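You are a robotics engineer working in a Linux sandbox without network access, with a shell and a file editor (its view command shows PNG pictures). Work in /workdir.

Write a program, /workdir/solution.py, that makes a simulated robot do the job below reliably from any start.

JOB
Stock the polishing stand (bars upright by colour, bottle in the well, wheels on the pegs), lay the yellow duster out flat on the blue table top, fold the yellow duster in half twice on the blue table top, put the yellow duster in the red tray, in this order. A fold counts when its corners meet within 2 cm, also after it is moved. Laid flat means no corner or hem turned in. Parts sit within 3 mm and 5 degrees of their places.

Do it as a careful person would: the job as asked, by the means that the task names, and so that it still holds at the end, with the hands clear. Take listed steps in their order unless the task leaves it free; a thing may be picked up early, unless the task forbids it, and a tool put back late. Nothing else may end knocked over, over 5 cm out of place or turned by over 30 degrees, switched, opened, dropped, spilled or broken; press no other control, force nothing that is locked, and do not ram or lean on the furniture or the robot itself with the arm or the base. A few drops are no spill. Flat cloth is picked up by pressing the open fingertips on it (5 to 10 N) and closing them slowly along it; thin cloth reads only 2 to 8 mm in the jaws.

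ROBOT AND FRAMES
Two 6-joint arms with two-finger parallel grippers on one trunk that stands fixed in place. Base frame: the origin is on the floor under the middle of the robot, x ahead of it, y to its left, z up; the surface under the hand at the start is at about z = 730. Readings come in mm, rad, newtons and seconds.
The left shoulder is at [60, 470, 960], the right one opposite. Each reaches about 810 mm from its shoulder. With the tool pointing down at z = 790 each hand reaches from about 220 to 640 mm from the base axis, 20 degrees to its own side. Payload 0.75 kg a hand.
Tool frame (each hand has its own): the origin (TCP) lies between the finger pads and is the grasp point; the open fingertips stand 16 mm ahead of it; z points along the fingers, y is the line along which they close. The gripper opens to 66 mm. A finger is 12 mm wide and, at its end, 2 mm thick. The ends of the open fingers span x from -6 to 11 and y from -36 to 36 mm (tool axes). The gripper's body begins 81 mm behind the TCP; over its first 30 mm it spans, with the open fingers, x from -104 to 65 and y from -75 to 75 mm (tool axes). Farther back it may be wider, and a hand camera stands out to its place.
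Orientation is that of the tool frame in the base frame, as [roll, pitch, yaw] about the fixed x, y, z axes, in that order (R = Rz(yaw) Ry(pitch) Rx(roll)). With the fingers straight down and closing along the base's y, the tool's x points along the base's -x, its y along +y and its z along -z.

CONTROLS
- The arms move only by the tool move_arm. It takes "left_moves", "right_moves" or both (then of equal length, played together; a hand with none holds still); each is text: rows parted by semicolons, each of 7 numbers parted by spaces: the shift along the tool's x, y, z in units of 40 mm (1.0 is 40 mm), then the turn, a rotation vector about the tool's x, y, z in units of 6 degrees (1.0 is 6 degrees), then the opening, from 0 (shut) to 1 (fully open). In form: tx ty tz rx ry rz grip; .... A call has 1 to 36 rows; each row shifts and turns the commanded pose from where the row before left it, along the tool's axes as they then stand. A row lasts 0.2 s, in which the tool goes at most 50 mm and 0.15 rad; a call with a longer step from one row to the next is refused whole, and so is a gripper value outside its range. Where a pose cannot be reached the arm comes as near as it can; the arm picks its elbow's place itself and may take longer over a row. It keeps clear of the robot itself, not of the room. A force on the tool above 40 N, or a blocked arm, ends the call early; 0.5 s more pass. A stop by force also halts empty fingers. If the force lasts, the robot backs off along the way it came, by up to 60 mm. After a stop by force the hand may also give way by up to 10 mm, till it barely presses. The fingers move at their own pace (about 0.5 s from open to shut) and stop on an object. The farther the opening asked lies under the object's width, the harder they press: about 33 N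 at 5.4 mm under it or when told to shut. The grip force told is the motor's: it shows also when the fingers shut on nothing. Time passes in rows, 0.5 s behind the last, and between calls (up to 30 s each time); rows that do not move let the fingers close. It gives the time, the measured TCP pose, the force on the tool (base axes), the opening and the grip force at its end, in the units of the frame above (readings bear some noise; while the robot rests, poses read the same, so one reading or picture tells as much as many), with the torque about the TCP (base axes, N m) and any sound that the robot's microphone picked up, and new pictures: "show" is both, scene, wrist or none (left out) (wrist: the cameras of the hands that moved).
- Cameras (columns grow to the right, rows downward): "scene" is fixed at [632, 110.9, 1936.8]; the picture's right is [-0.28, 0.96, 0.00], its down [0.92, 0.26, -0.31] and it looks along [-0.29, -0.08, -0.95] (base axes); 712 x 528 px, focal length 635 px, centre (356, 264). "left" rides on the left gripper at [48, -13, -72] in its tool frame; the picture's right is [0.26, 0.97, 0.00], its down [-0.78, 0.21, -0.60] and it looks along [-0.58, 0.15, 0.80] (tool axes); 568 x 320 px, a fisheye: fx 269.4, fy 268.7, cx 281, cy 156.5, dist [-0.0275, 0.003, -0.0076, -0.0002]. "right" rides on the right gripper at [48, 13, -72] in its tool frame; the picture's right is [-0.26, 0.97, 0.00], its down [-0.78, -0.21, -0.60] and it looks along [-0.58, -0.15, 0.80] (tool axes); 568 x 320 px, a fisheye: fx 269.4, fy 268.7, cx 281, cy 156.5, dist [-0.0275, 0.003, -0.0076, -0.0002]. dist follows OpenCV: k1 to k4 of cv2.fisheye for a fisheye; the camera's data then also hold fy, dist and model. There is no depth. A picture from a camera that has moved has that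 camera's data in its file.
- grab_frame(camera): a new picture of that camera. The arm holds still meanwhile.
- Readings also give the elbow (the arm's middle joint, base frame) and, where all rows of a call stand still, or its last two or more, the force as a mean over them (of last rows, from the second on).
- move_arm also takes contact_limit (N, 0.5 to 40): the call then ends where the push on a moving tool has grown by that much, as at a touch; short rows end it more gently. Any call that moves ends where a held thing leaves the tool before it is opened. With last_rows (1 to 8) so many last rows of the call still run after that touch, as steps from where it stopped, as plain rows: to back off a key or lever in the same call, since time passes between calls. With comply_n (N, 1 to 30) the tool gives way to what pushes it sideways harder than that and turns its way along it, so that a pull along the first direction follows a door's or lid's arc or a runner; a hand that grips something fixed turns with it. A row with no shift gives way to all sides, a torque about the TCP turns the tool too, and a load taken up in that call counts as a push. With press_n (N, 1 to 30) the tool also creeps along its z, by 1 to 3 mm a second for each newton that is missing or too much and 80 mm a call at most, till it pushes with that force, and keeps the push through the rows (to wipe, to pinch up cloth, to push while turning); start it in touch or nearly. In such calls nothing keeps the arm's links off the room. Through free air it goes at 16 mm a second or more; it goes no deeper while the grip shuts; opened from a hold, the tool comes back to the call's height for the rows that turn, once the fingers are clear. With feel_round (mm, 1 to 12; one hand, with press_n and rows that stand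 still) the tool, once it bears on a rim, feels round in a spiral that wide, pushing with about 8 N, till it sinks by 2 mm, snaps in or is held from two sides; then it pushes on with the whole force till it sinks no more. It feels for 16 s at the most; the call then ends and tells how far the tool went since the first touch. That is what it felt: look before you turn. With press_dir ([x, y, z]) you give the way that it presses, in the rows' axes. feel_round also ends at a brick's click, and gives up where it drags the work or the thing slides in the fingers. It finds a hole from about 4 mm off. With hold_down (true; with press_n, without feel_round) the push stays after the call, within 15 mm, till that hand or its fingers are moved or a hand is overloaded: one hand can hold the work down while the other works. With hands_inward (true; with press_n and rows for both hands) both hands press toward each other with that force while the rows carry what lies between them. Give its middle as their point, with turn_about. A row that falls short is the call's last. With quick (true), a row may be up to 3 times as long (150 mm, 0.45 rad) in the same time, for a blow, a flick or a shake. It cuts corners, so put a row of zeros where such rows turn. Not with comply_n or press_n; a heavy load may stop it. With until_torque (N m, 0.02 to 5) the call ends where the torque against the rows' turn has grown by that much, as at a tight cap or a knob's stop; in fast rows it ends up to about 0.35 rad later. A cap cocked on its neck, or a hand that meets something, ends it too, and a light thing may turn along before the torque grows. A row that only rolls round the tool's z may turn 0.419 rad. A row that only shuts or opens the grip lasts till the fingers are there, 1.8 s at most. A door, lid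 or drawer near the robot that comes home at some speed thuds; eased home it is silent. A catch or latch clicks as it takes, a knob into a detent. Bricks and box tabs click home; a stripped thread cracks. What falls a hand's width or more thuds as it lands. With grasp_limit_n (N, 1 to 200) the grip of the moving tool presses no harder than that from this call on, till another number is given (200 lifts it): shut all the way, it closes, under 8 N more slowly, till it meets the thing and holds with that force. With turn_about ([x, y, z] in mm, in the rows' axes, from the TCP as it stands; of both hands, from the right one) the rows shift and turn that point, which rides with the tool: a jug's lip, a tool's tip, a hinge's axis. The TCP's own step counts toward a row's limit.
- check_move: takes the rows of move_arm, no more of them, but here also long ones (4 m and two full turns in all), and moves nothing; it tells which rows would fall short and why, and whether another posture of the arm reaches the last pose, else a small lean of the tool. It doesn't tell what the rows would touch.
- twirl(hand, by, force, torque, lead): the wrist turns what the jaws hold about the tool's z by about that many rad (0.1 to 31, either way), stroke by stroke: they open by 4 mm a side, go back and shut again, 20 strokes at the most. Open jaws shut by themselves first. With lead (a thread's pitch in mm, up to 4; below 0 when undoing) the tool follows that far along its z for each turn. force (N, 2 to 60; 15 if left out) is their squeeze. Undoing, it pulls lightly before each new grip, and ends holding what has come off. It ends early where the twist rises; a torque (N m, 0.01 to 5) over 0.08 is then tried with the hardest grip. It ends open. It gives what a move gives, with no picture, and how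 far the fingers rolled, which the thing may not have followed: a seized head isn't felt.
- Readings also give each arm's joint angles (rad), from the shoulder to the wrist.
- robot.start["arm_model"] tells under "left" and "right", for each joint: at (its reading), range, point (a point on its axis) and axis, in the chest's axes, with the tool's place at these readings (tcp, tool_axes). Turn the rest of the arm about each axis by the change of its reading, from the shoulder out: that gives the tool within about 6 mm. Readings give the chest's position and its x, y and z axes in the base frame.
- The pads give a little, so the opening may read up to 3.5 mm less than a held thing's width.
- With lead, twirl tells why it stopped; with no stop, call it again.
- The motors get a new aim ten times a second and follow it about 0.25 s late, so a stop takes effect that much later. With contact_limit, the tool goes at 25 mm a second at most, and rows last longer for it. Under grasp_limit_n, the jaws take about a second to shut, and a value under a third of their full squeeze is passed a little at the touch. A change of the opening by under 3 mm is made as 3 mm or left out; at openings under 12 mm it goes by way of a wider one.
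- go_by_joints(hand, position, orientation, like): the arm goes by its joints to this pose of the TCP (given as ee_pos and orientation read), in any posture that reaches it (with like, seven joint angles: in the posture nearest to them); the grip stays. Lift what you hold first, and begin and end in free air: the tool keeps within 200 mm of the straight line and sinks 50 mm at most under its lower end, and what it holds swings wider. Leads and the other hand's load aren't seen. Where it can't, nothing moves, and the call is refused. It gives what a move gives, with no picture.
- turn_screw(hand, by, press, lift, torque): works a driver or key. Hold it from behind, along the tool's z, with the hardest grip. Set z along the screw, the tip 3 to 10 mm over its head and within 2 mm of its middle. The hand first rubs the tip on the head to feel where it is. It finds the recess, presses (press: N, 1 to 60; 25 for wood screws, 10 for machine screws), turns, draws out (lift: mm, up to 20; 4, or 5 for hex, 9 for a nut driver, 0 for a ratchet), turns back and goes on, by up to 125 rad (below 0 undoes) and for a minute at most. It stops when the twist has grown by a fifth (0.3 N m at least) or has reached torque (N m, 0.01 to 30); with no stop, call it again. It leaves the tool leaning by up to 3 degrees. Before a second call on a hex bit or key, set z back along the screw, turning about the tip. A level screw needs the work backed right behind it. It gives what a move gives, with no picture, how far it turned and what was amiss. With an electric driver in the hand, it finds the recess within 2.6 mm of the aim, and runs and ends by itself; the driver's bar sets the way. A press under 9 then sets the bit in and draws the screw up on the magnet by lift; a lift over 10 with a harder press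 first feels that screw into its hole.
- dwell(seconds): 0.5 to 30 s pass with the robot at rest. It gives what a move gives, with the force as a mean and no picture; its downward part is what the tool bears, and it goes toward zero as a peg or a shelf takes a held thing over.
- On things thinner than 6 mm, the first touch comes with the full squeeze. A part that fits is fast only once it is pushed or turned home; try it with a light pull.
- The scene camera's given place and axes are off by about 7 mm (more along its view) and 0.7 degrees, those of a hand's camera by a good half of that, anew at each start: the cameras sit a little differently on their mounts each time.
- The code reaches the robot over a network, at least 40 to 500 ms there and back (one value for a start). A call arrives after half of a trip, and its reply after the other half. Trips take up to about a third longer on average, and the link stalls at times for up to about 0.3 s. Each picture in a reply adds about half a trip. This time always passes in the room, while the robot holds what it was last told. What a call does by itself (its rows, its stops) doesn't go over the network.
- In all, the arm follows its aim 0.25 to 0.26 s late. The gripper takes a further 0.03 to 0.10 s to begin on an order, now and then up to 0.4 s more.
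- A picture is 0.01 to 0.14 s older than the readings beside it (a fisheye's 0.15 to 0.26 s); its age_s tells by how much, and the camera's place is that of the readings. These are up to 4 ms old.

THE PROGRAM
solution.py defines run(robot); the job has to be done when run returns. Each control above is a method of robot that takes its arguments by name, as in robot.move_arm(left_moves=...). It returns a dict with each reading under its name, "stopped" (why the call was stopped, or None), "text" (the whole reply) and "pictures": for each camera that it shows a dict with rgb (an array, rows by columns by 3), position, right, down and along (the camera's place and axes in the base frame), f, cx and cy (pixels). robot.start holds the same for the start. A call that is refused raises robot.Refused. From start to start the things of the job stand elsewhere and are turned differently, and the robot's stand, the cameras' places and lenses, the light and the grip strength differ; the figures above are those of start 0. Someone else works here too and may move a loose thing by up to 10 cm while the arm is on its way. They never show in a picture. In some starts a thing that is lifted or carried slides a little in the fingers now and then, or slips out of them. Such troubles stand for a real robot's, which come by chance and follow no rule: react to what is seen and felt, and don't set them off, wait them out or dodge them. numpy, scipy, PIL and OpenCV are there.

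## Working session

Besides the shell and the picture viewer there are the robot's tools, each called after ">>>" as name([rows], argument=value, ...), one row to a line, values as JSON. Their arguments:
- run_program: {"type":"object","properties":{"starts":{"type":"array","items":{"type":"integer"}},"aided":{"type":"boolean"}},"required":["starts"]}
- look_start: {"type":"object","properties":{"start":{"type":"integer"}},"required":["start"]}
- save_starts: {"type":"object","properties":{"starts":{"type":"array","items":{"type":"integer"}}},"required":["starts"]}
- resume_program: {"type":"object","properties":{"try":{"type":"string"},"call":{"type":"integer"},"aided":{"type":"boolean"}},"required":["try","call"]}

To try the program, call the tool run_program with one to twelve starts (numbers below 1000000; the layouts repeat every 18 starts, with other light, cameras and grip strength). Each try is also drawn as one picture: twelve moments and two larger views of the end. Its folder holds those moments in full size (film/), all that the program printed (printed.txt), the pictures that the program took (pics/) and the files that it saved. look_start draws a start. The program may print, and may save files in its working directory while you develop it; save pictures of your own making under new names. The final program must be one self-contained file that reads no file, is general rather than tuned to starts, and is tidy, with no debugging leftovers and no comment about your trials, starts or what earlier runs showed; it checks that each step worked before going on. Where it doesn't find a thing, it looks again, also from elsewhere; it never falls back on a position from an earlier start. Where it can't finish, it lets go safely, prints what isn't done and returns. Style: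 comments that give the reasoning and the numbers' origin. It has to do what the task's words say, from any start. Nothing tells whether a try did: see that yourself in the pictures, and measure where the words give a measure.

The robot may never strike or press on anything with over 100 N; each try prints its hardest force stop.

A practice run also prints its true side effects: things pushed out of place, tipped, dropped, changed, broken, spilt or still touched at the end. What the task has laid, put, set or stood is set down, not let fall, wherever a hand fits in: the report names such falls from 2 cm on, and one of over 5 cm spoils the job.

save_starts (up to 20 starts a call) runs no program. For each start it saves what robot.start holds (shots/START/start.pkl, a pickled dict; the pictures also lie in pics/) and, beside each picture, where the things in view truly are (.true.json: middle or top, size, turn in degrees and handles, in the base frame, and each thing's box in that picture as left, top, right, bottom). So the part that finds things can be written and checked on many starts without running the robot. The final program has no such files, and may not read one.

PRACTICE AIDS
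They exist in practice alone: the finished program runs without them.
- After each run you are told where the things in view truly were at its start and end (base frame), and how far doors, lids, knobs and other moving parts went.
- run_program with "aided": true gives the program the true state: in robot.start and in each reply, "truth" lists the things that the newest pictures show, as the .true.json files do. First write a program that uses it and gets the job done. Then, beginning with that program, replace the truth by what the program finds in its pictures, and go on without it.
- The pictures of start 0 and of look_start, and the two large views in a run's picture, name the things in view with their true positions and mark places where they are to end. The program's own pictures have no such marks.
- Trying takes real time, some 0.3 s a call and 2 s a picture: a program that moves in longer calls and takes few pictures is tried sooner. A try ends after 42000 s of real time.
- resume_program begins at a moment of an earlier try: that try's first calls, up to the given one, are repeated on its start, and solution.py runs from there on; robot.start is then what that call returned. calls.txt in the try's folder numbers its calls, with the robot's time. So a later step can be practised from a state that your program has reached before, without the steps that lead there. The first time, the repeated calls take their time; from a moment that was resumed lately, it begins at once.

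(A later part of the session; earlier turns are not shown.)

```bash
cd /workdir; python3 - <<'E'
s=open('dev/folds.py').read()
s=s.replace("def t6(w, cloth, inset=22, deep=22, pitch=38, lean=-8, high=70):","def t6(w, cloth, inset=22, deep=22, pitch=38, lean=-8, high=70, z=4.5, turn=0):")
s=s.replace("shut = tips_at(at(spot, 2.5), h * DEG","shut = tips_at(at(spot, z), h * DEG")
s=s.replace("th = angle_of(R[:, 0]) / DEG + 20;","th = angle_of(R[:, 0]) / DEG + turn;")
open('dev/folds.py','w').write(s)
E
echo "f2r(w,c,look=True); c=rel(w,'f2r'); t6(w,c,inset=73); c=rel(w,'tray')" > dev/queue.txt; ./b.sh main_k5
```

```text
(no output)
```

>>> resume_program(try="109_start54", call=252, aided=true)

```text
start 54: the program ran to its end; ended at 584 s after 38 calls; force stops 0; side effects: none; picture: runs/112_start54/film.png
truly, at the start (base frame, mm): compound bar middle [380.0, -221.0, 766.0], turned -118.0 degrees; compound bar middle [386.0, -277.0, 766.0], turned 44.0 degrees; compound bar middle [316.0, 28.0, 766.0], turned 109.0 degrees; felt wheel middle [332.0, -69.0, 739.0], turned 58.0 degrees; felt wheel middle [305.0, -216.0, 739.0], turned 76.0 degrees; felt wheel middle [303.0, -331.0, 739.0], turned 110.0 degrees; polish bottle middle [433.0, -380.0, 770.0], turned -48.0 degrees; yellow duster middle [505.0, 97.0, 750.0], its own corners [[527.0, 59.0, 731.0], [508.0, -37.0, 733.0], [458.0, 104.0, 799.0], [561.0, 197.0, 731.0]], 30% lying open; blue table top top [492.0, 80.0, 730.0], turned 90.0 degrees; red tray top [450.0, 375.0, 734.0], turned 90.0 degrees; red tray middle [450.0, 375.0, 742.0], turned -90.0 degrees
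truly, at the end (base frame, mm): compound bar middle [562.0, -142.0, 774.0], turned -90.0 degrees; compound bar middle [563.0, -202.0, 774.0], turned 90.0 degrees; compound bar middle [563.0, -261.0, 774.0], turned 90.0 degrees; felt wheel middle [500.0, -230.0, 747.0], turned 13.0 degrees; felt wheel middle [500.0, -146.0, 747.0], turned 49.0 degrees; felt wheel middle [500.0, -314.0, 747.0], turned 102.0 degrees; polish bottle middle [561.0, -330.0, 778.0], turned -6.0 degrees; yellow duster middle [454.0, 386.0, 738.0], its own corners [[526.0, 313.0, 736.0], [523.0, 314.0, 735.0], [527.0, 321.0, 735.0], [522.0, 323.0, 741.0]], 27% lying open; blue table top top [492.0, 80.0, 730.0], turned 90.0 degrees; red tray top [450.0, 375.0, 734.0], turned 90.0 degrees; brown spares box left lid wing middle [332.0, -685.0, 731.0], turned to 0.0 degrees (shut 90.0, open 0.0); white tray middle [192.0, 682.0, 740.0], turned 0.0 degrees; brown spares box lid middle [428.0, -688.0, 731.0], turned to 0.0 degrees (shut 90.0, open 0.0); brown spares box lid flap middle [428.0, -586.0, 731.0], turned to 0.0 degrees (shut 90.0, open 0.0); brown spares box left back ear middle [322.0, -795.0, 731.0], turned to 0.0 degrees (shut 90.0, open 0.0); brown spares box back wall middle [428.0, -795.0, 731.0], turned to -0.0 degrees (shut 90.0, open 0.0)
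truly, parts that move: brown spares box left lid wing turns from 90 (shut) to 0 (open) degrees: 0 at the start, 0 to 0 on the way, 0 at the end; brown spares box lid flap turns from 90 (shut) to 0 (open) degrees: 0 at the start, 0 to 0 on the way, 0 at the end; brown spares box lid turns from 90 (shut) to 0 (open) degrees: 0 at the start, 0 to 0 on the way, 0 at the end; brown spares box left back ear turns from 90 (shut) to 0 (open) degrees: 0 at the start, 0 to 0 on the way, 0 at the end; brown spares box back wall turns from 90 (shut) to 0 (open) degrees: -0 at the start, -0 to -0 on the way, -0 at the end; brown spares box right lid wing turns from 90 (shut) to 0 (open) degrees: 0 at the start, 0 to 0 on the way, 0 at the end
```

```bash
cd /workdir; dev/o.sh; ls runs/112_start54/*.pkl | tr '\n' ' '
```

```text
22:54
runs/112_start54
[252 JOB f2r(w,c,look=True); c=rel(w,'f2r'); t6(w,c,inset=73); c=rel(w,'tray')
[258 pinched left [-0.2 -2.8  2.3] [-3.5  4.5  8.4] 4.00
[260 ruck [[377,-53,1],[409,223,1],[412,224,1],[380,-51,1]] top 36.00
[264 free [[376,-54,1],[408,224,1],[411,225,1],[380,-51,1]] top 36.00
[265 held 2.90 [346.5  88.6 749.7]
[267 hang [[389,58,1],[401,96,1],[407,94,7],[389,62,10]] top 164.00
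[269 down [[377,46,1],[377,57,1],[366,89,1],[391,42,13]] top 29.00
[274 = f2r [[53,-61,1],[50,-50,1],[33,-21,1],[68,-61,13]] top 29 GAP [55 53] [147. 153.] short 17 fill 0.976 -13 None
[274 scoop 0.52 4.82
[279 at [ 0.6 -0.2  0.1] [ 1.3 -1.   1.3]
[281 at [ 1.   4.6 -1.2] [-4.4  5.1  6.7]
[283 held 5.00
[285 over [[533,284,6],[530,286,5],[533,293,5],[528,294,10]] top 87.00
[290 = tray [[77,-78,6],[74,-77,5],[78,-70,5],[73,-68,11]] top 25 GAP [12 11] [148. 152.] short 5 fill 0.994 1 None
runs/112_start54/ck253.pkl runs/112_start54/ck274.pkl runs/112_start54/ck290.pkl runs/112_start54/v253.pkl runs/112_start54/v260.pkl runs/112_start54/v263.pkl runs/112_start54/v264.pkl runs/112_start54/v267.pkl runs/112_start54/v269.pkl runs/112_start54/v274.pkl runs/112_start54/v280.pkl runs/112_start54/v282.pkl runs/112_start54/v285.pkl runs/112_start54/v290.pkl 
```

```bash
cd /workdir; python3 dev/raw.py 3 0.75 112_start54:263,267,269,274,280,282,285,290
```

```text
(no output)
```

View /workdir/v/a.png

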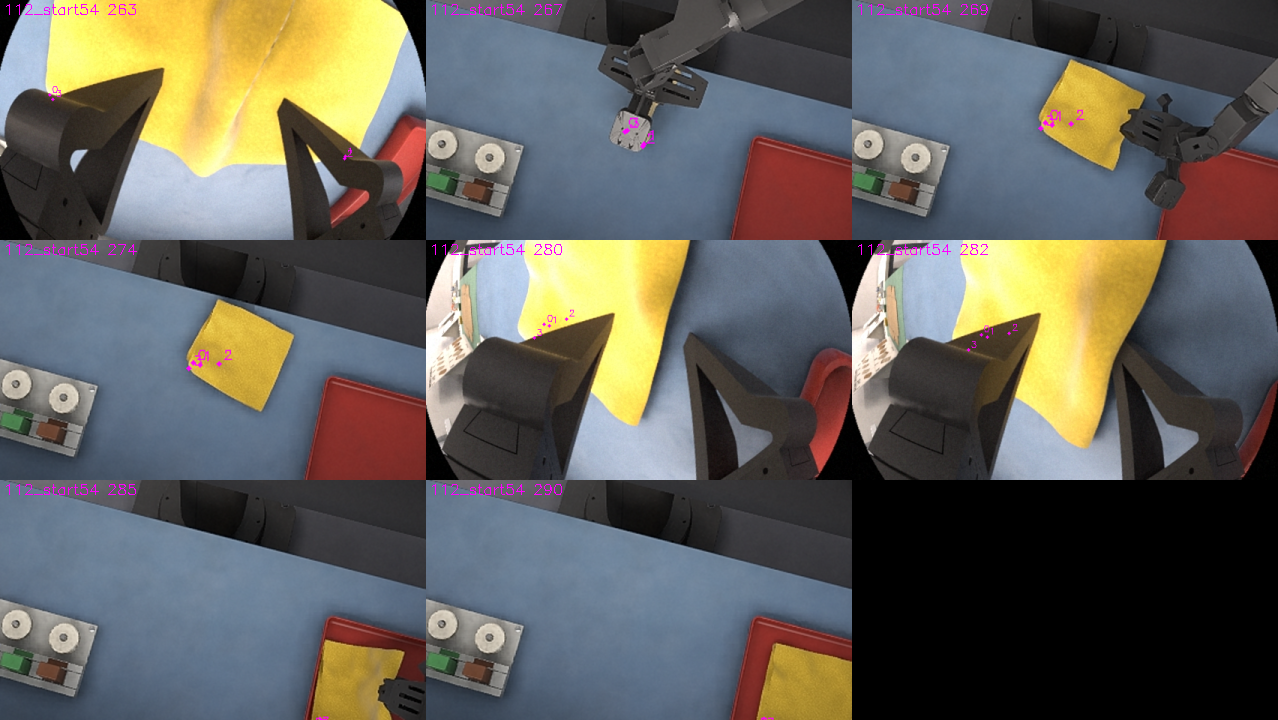

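```bash
cd /workdir; echo "f2r(w,c,z2=13,hang=138); c=rel(w,'f2r'); t6(w,c,inset=73); c=rel(w,'tray')" > dev/queue.txt; ./b.sh main_k5
```

```text
(no output)
```

>>> resume_program(try="109_start54", call=252, aided=true)

```text
start 54: the program ran to its end; ended at 588 s after 35 calls; force stops 0; side effects: none; picture: runs/113_start54/film.png
truly, at the start (base frame, mm): compound bar middle [380.0, -221.0, 766.0], turned -118.0 degrees; compound bar middle [386.0, -277.0, 766.0], turned 44.0 degrees; compound bar middle [316.0, 28.0, 766.0], turned 109.0 degrees; felt wheel middle [332.0, -69.0, 739.0], turned 58.0 degrees; felt wheel middle [305.0, -216.0, 739.0], turned 76.0 degrees; felt wheel middle [303.0, -331.0, 739.0], turned 110.0 degrees; polish bottle middle [433.0, -380.0, 770.0], turned -48.0 degrees; yellow duster middle [505.0, 97.0, 750.0], its own corners [[527.0, 59.0, 731.0], [508.0, -37.0, 733.0], [458.0, 104.0, 799.0], [561.0, 197.0, 731.0]], 30% lying open; blue table top top [492.0, 80.0, 730.0], turned 90.0 degrees; red tray top [450.0, 375.0, 734.0], turned 90.0 degrees; red tray middle [450.0, 375.0, 742.0], turned -90.0 degrees
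truly, at the end (base frame, mm): compound bar middle [562.0, -142.0, 774.0], turned -90.0 degrees; compound bar middle [563.0, -202.0, 774.0], turned 90.0 degrees; compound bar middle [563.0, -261.0, 774.0], turned 90.0 degrees; felt wheel middle [500.0, -230.0, 747.0], turned 13.0 degrees; felt wheel middle [500.0, -146.0, 747.0], turned 49.0 degrees; felt wheel middle [500.0, -314.0, 747.0], turned 102.0 degrees; polish bottle middle [561.0, -330.0, 778.0], turned -6.0 degrees; yellow duster middle [445.0, 396.0, 743.0], its own corners [[508.0, 321.0, 736.0], [504.0, 322.0, 735.0], [497.0, 335.0, 735.0], [504.0, 335.0, 739.0]], 24% lying open; blue table top top [492.0, 80.0, 730.0], turned 90.0 degrees; red tray top [450.0, 375.0, 734.0], turned 90.0 degrees; brown spares box left lid wing middle [332.0, -685.0, 731.0], turned to 0.0 degrees (shut 90.0, open 0.0); white tray middle [192.0, 682.0, 740.0], turned 0.0 degrees; brown spares box lid middle [428.0, -688.0, 731.0], turned to 0.0 degrees (shut 90.0, open 0.0); brown spares box lid flap middle [428.0, -586.0, 731.0], turned to 0.0 degrees (shut 90.0, open 0.0); brown spares box left back ear middle [322.0, -795.0, 731.0], turned to 0.0 degrees (shut 90.0, open 0.0); brown spares box back wall middle [428.0, -795.0, 731.0], turned to -0.0 degrees (shut 90.0, open 0.0)
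truly, parts that move: brown spares box left lid wing turns from 90 (shut) to 0 (open) degrees: 0 at the start, 0 to 0 on the way, 0 at the end; brown spares box lid flap turns from 90 (shut) to 0 (open) degrees: 0 at the start, 0 to 0 on the way, 0 at the end; brown spares box lid turns from 90 (shut) to 0 (open) degrees: 0 at the start, 0 to 0 on the way, 0 at the end; brown spares box left back ear turns from 90 (shut) to 0 (open) degrees: 0 at the start, 0 to 0 on the way, 0 at the end; brown spares box back wall turns from 90 (shut) to 0 (open) degrees: -0 at the start, -0 to -0 on the way, -0 at the end; brown spares box right lid wing turns from 90 (shut) to 0 (open) degrees: 0 at the start, 0 to 0 on the way, 0 at the end
```

```bash
cd /workdir; dev/o.sh
```

```text
22:58
runs/113_start54
[252 JOB f2r(w,c,z2=13,hang=138); c=rel(w,'f2r'); t6(w,c,inset=73); c=rel(w,'tray')
[258 pinched left [ 0.4 -0.2  2.3] [ 0.4  1.5 10.2] 4.00
[260 ruck [[378,-55,1],[409,218,1],[412,218,1],[382,-53,1]] top 37.00
[263 free [[378,-55,1],[409,218,1],[412,219,1],[382,-53,1]] top 36.00
[264 held 3.60 [346.8  86.7 740.6]
[266 hang [[407,76,33],[400,82,34],[405,102,40],[401,73,45]] top 193.00
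[268 down [[406,42,2],[402,43,1],[390,58,1],[402,60,4]] top 36.00
[273 = f2r [[68,-74,2],[64,-74,1],[50,-61,1],[62,-57,5]] top 32 GAP [22 22] [141. 148.] short 17 fill 0.985 -6 None
[273 scoop 0.55 2.82
[276 at [-0.1 -0.4 -0.4] [-4.2  2.5  3.2]
[278 at [ 0.1  1.  -0.2] [-4.   2.6  3.9]
[280 held 3.60
[282 over [[513,281,6],[509,282,5],[501,295,5],[509,294,9]] top 96.00
[287 = tray [[71,-77,6],[67,-76,5],[60,-64,5],[67,-63,9]] top 41 GAP [18 18] [142. 148.] short 18 fill 0.964 -2 None
```

```bash
cd /workdir; grep -E "= |GAP" runs/109_start54/out.txt | head -5 | cut -c1-200; python3 dev/tv.py 4 0.9 130,170 113_start54:253,263,268,273,282,287 112_start54:274,290
```

```text
[252 512s 916w] = fold_across [[72, -148, 1], [71, 149, 1], [74, 150, 1], [74, -146, 1]] top 14 GAP [(3, 3), (4, 4)] [150. 298.] short 3 fill 0.996 -7 True
[276 574s 1007w] = fold_along [[60, 49, 19], [72, 78, 1], [75, 79, 1], [65, 54, 20]] top 23 GAP [39 34] [149. 159.] short 7 fill 0.997 -6 False
[605 1666s 3475w] = fold_across [[67, -148, 1], [68, 144, 1], [71, 149, 13], [70, -143, 15]] top 16 GAP [(14, 6), (15, 6)] [148. 298.] short 9 fill 0.992 -7 True
[629 1727s 3552w] = fold_along [[58, 57, 24], [68, 71, 1], [76, 76, 4], [66, 69, 7]] top 25 GAP [33 26] [148. 150.] short 5 fill 0.999 -10 True
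[646 1773s 3633w] = into_tray [[61, 69, 24], [68, 72, 5], [74, 76, 7], [73, 72, 9]] top 26 GAP [23 15] [147. 145.] short 6 fill 1.000 0 True
```

View /workdir/v/a.png

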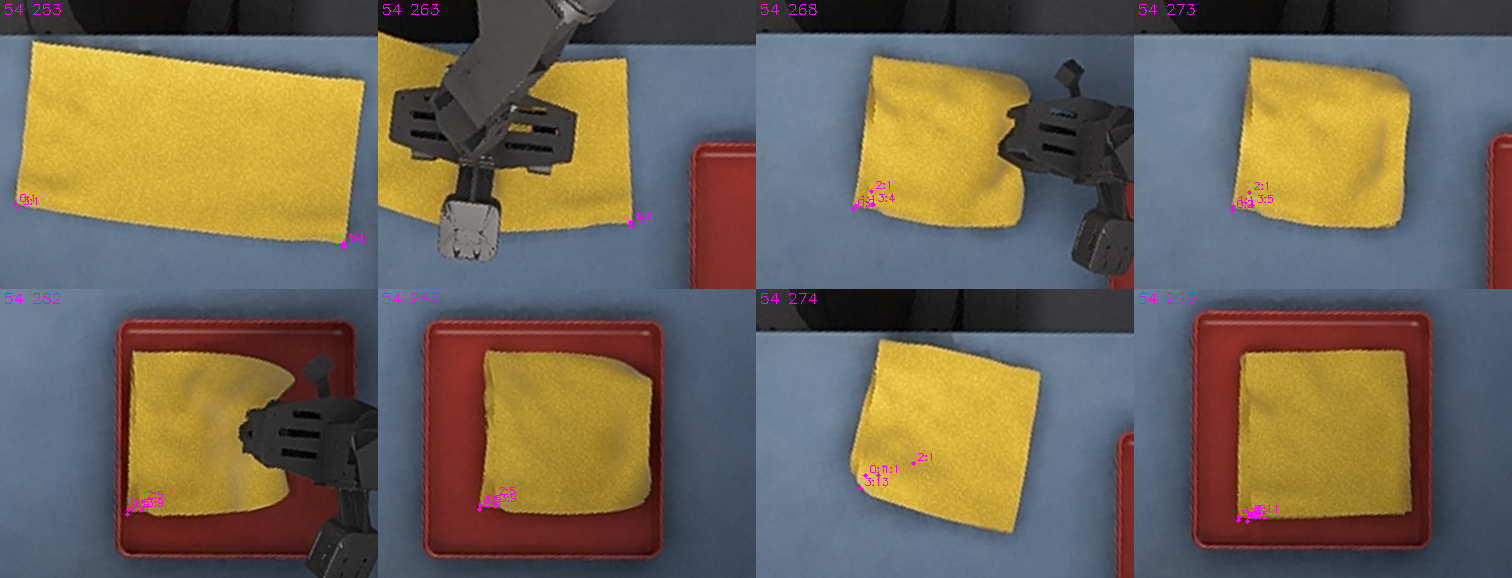

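```bash
cd /workdir; python3 - <<'E'
s=open('dev/folds.py').read()
s+='''
def scoop(w, cloth, inset=73, deep=22, pitch=38, lean=-8, z=4.5, gape=40):
    middle, ahead, size = cloth.frame(); out = left_of(ahead); a = w.left; h = angle_of(ahead) / DEG
    spot = middle - (size[0] / 2 - inset) * ahead + (size[1] / 2 - deep) * out
    shut = tips_at(at(spot, z), h * DEG, lean * DEG, -pitch * DEG); upper = shut.R[:, 1] * np.sign(shut.R[2, 1]); pose = shut.moved(upper * gape / 2)
    before = pose.moved(np.r_[(deep + 10) * out, 0]); note('scoop', a.room(before), w.obstacles().clearance(before(hand_points(gape))))
    w.fly(a, before.raised(60), opening=gape); w.go(a, before.raised(4), speed=15); w.settle({a: before})
    w.go(a, pose, speed=6)
    widths = closing(gape, 7); w.play({a: [shut.moved(upper * max(width, 6) / 2) for width in widths]}, {a: widths}); note('held', a.width); w.check_hold(a)
    return h
def relay(w, cloth, hang=135, **k):
    h = scoop(w, cloth, **k); lay2(w, w.left, h, hang)
'''
open('dev/folds.py','w').write(s)
E
cat > dev/queue.txt <<'E'
f2r(w,c,z2=22,hang=142); c=rel(w,'f2r'); relay(w,c); c=rel(w,'relay'); t6(w,c,inset=73); c=rel(w,'tray')
f2r(w,c,lift=90,z1=35,z2=11,hang=128); c=rel(w,'f2r'); relay(w,c,deep=35,hang=125); c=rel(w,'relay'); t6(w,c,inset=73,deep=35); c=rel(w,'tray')
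E
./b.sh main_k5
```

```text
(no output)
```

>>> resume_program(try="109_start54", call=252, aided=true)

```text
start 54: the program ran to its end; ended at 608 s after 44 calls; force stops 2, the hardest at 44 N; side effects: none; picture: runs/114_start54/film.png
truly, at the start (base frame, mm): compound bar middle [380.0, -221.0, 766.0], turned -118.0 degrees; compound bar middle [386.0, -277.0, 766.0], turned 44.0 degrees; compound bar middle [316.0, 28.0, 766.0], turned 109.0 degrees; felt wheel middle [332.0, -69.0, 739.0], turned 58.0 degrees; felt wheel middle [305.0, -216.0, 739.0], turned 76.0 degrees; felt wheel middle [303.0, -331.0, 739.0], turned 110.0 degrees; polish bottle middle [433.0, -380.0, 770.0], turned -48.0 degrees; yellow duster middle [505.0, 97.0, 750.0], its own corners [[527.0, 59.0, 731.0], [508.0, -37.0, 733.0], [458.0, 104.0, 799.0], [561.0, 197.0, 731.0]], 30% lying open; blue table top top [492.0, 80.0, 730.0], turned 90.0 degrees; red tray top [450.0, 375.0, 734.0], turned 90.0 degrees; red tray middle [450.0, 375.0, 742.0], turned -90.0 degrees
truly, at the end (base frame, mm): compound bar middle [562.0, -142.0, 774.0], turned -90.0 degrees; compound bar middle [563.0, -202.0, 774.0], turned 90.0 degrees; compound bar middle [563.0, -261.0, 774.0], turned 90.0 degrees; felt wheel middle [500.0, -230.0, 747.0], turned 13.0 degrees; felt wheel middle [500.0, -146.0, 747.0], turned 49.0 degrees; felt wheel middle [500.0, -314.0, 747.0], turned 102.0 degrees; polish bottle middle [561.0, -330.0, 778.0], turned -6.0 degrees; yellow duster middle [388.0, 86.0, 747.0], its own corners [[340.0, -29.0, 733.0], [395.0, 163.0, 731.0], [474.0, 107.0, 731.0], [455.0, 86.0, 733.0]], 24% lying open; blue table top top [492.0, 80.0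, 730.0], turned 90.0 degrees; red tray top [450.0, 375.0, 734.0], turned 90.0 degrees; brown spares box left lid wing middle [332.0, -685.0, 731.0], turned to 0.0 degrees (shut 90.0, open 0.0); brown spares box lid middle [428.0, -688.0, 731.0], turned to 0.0 degrees (shut 90.0, open 0.0); brown spares box lid flap middle [428.0, -586.0, 731.0], turned to 0.0 degrees (shut 90.0, open 0.0); brown spares box left back ear middle [322.0, -795.0, 731.0], turned to 0.0 degrees (shut 90.0, open 0.0); red tray middle [450.0, 375.0, 742.0], turned -90.0 degrees; brown spares box back wall middle [428.0, -795.0, 731.0], turned to -0.0 degrees (shut 90.0, open 0.0)
truly, parts that move: brown spares box left lid wing turns from 90 (shut) to 0 (open) degrees: 0 at the start, 0 to 0 on the way, 0 at the end; brown spares box lid flap turns from 90 (shut) to 0 (open) degrees: 0 at the start, 0 to 0 on the way, 0 at the end; brown spares box lid turns from 90 (shut) to 0 (open) degrees: 0 at the start, 0 to 0 on the way, 0 at the end; brown spares box left back ear turns from 90 (shut) to 0 (open) degrees: 0 at the start, 0 to 0 on the way, 0 at the end; brown spares box back wall turns from 90 (shut) to 0 (open) degrees: -0 at the start, -0 to -0 on the way, -0 at the end; brown spares box right lid wing turns from 90 (shut) to 0 (open) degrees: 0 at the start, 0 to 0 on the way, 0 at the end
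```

>>> resume_program(try="109_start54", call=252, aided=true)

```text
start 54: the program ran to its end; ended at 615 s after 49 calls; force stops 0; side effects: none; picture: runs/115_start54/film.png
truly, at the start (base frame, mm): compound bar middle [380.0, -221.0, 766.0], turned -118.0 degrees; compound bar middle [386.0, -277.0, 766.0], turned 44.0 degrees; compound bar middle [316.0, 28.0, 766.0], turned 109.0 degrees; felt wheel middle [332.0, -69.0, 739.0], turned 58.0 degrees; felt wheel middle [305.0, -216.0, 739.0], turned 76.0 degrees; felt wheel middle [303.0, -331.0, 739.0], turned 110.0 degrees; polish bottle middle [433.0, -380.0, 770.0], turned -48.0 degrees; yellow duster middle [505.0, 97.0, 750.0], its own corners [[527.0, 59.0, 731.0], [508.0, -37.0, 733.0], [458.0, 104.0, 799.0], [561.0, 197.0, 731.0]], 30% lying open; blue table top top [492.0, 80.0, 730.0], turned 90.0 degrees; red tray top [450.0, 375.0, 734.0], turned 90.0 degrees; red tray middle [450.0, 375.0, 742.0], turned -90.0 degrees
truly, at the end (base frame, mm): compound bar middle [562.0, -142.0, 774.0], turned -90.0 degrees; compound bar middle [563.0, -202.0, 774.0], turned 90.0 degrees; compound bar middle [563.0, -261.0, 774.0], turned 90.0 degrees; felt wheel middle [500.0, -230.0, 747.0], turned 13.0 degrees; felt wheel middle [500.0, -146.0, 747.0], turned 49.0 degrees; felt wheel middle [500.0, -314.0, 747.0], turned 102.0 degrees; polish bottle middle [561.0, -330.0, 778.0], turned -6.0 degrees; yellow duster middle [448.0, 368.0, 741.0], its own corners [[520.0, 288.0, 736.0], [501.0, 288.0, 737.0], [497.0, 289.0, 735.0], [524.0, 317.0, 735.0]], 27% lying open; blue table top top [492.0, 80.0, 730.0], turned 90.0 degrees; red tray top [450.0, 375.0, 734.0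], turned 90.0 degrees; brown spares box left lid wing middle [332.0, -685.0, 731.0], turned to 0.0 degrees (shut 90.0, open 0.0); white tray middle [192.0, 682.0, 740.0], turned 0.0 degrees; brown spares box lid middle [428.0, -688.0, 731.0], turned to 0.0 degrees (shut 90.0, open 0.0); brown spares box lid flap middle [428.0, -586.0, 731.0], turned to 0.0 degrees (shut 90.0, open 0.0); brown spares box left back ear middle [322.0, -795.0, 731.0], turned to 0.0 degrees (shut 90.0, open 0.0); brown spares box back wall middle [428.0, -795.0, 731.0], turned to -0.0 degrees (shut 90.0, open 0.0)
truly, parts that move: brown spares box left lid wing turns from 90 (shut) to 0 (open) degrees: 0 at the start, 0 to 0 on the way, 0 at the end; brown spares box lid flap turns from 90 (shut) to 0 (open) degrees: 0 at the start, 0 to 0 on the way, 0 at the end; brown spares box lid turns from 90 (shut) to 0 (open) degrees: 0 at the start, 0 to 0 on the way, 0 at the end; brown spares box left back ear turns from 90 (shut) to 0 (open) degrees: 0 at the start, 0 to 0 on the way, 0 at the end; brown spares box back wall turns from 90 (shut) to 0 (open) degrees: -0 at the start, -0 to -0 on the way, -0 at the end; brown spares box right lid wing turns from 90 (shut) to 0 (open) degrees: 0 at the start, 0 to 0 on the way, 0 at the end
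```

```bash
cd /workdir; dev/o.sh 2
```

```text
23:06
runs/114_start54
[252 JOB f2r(w,c,z2=22,hang=142); c=rel(w,'f2r'); relay(w,c); c=rel(w,'relay'); t6(w,c,inset=73); c=rel(w,'tray')
[258 pinched left [0.4 0.3 2.4] [0.2 1.1 8.7] 2.20
[260 ruck [[375,-60,1],[404,229,1],[406,232,1],[377,-58,1]] top 36.00
[263 free [[377,-61,1],[404,229,1],[406,232,1],[379,-59,1]] top 33.00
[264 held 2.20 [346.5  88.1 749.8]
[266 hang [[314,-27,1],[357,213,1],[391,97,23],[385,71,26]] top 183.00
[268 down [[311,-30,5],[364,141,1],[386,28,4],[411,36,1]] top 46.00
[273 = f2r [[33,-112,4],[-16,60,1],[66,-22,4],[80,-2,1]] top 45 GAP [120 120] [135. 200.] short 59 fill 0.907 -33 None
[273 scoop 0.30 24.97
[278 held 2.20
[280 hang [[289,-13,4],[397,148,1],[450,92,14],[443,118,72]] top 175.00
[282 down [[342,-28,3],[397,163,1],[473,108,1],[452,92,3]] top 73.00
[287 = relay [[-96,-61,3],[68,52,1],[93,-41,1],[65,-45,3]] top 70 GAP [98 98] [194. 118.] short 11 fill 0.878 40 None
[287 scoop -0.62 10.82
[290 STOP stopped in row 1 (left hand): the force on the tool passed its limit a
[292 STOP stopped in row 1 (left hand): the force on the tool passed its limit a
[292 at [-27.6   3.1  -2.2] [ 1.7 -0.2 -0.3]
[294 at [-20.8   4.8  -2.2] [-10.2  11.8  16.3]
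[296 held 0.00
[296 Traceback (most recent call last):
  File "solution.py",line 2848,in run
    exec(job,globals(),dict(w=w,c=cloth))
    ~~~~^^^^^^^^^^^^^^^^^^^^^^^^^^^^^^^^^^^^
  File "<string>",line 1,in <module>
  File "solution.py",line 2808,in t6
    widths = closing(40,7); w.play({a: [shut.moved(upper * max(width,6) / 2) for width in widths]},{a: widths}); note('held',a.width); w.check_hold(a)
                                                                                                                                           ~~~~~~~~~~~~^^^
  File "solution.py",line 1914,in check_hold
    raise Lost
<run_path>.Lost

runs/115_start54
[252 JOB f2r(w,c,lift=90,z1=35,z2=11,hang=128); c=rel(w,'f2r'); relay(w,c,deep=35,hang=125); c=rel(w,'relay'); t6(w,c,inset=73,deep=35); c=rel(w,'tray')
[258 pinched left [ 1.5 -1.4  2.3] [ 0.3  1.8 10.2] 3.60
[260 ruck [[381,-32,1],[402,188,1],[405,188,1],[384,-29,1]] top 46.00
[263 free [[381,-31,1],[402,188,1],[405,188,1],[384,-29,1]] top 53.00
[264 held 3.20 [346.9  89.4 739.3]
[266 hang [[406,75,45],[388,81,44],[379,94,41],[406,72,55]] top 199.00
[268 down [[414,61,1],[396,63,3],[389,66,1],[418,71,1]] top 45.00
[273 = f2r [[74,-77,1],[56,-76,3],[49,-73,1],[78,-66,1]] top 28 GAP [30 30] [151. 151.] short 10 fill 0.994 -1 None
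[273 scoop 0.54 -0.82
[278 held 4.70
[280 hang [[420,169,29],[402,181,28],[400,189,27],[414,164,43]] top 181.00
[282 down [[429,56,1],[409,57,4],[403,57,1],[430,69,2]] top 35.00
[287 = relay [[77,-76,1],[57,-76,3],[50,-75,1],[78,-63,2]] top 20 GAP [30 30] [149. 150.] short 8 fill 0.991 0 None
[287 scoop 0.54 -0.69
[290 at [0.6 0.1 1. ] [-1.9  1.9  3.1]
[292 at [-0.8  1.8 -1.4] [-3.6  2.8  3.7]
[294 held 8.60
[296 over [[524,234,6],[504,233,4],[501,237,1],[527,256,22]] top 88.00
[301 = tray [[76,-80,6],[57,-80,7],[53,-79,5],[80,-51,5]] top 40 GAP [39 39] [150. 154.] short 9 fill 0.987 -1 None
```

```bash
cd /workdir; python3 dev/tv.py 5 1.1 130,160 114_start54:260,263,273 115_start54:260,263,268,273,287,296,301
```

```text
(no output)
```

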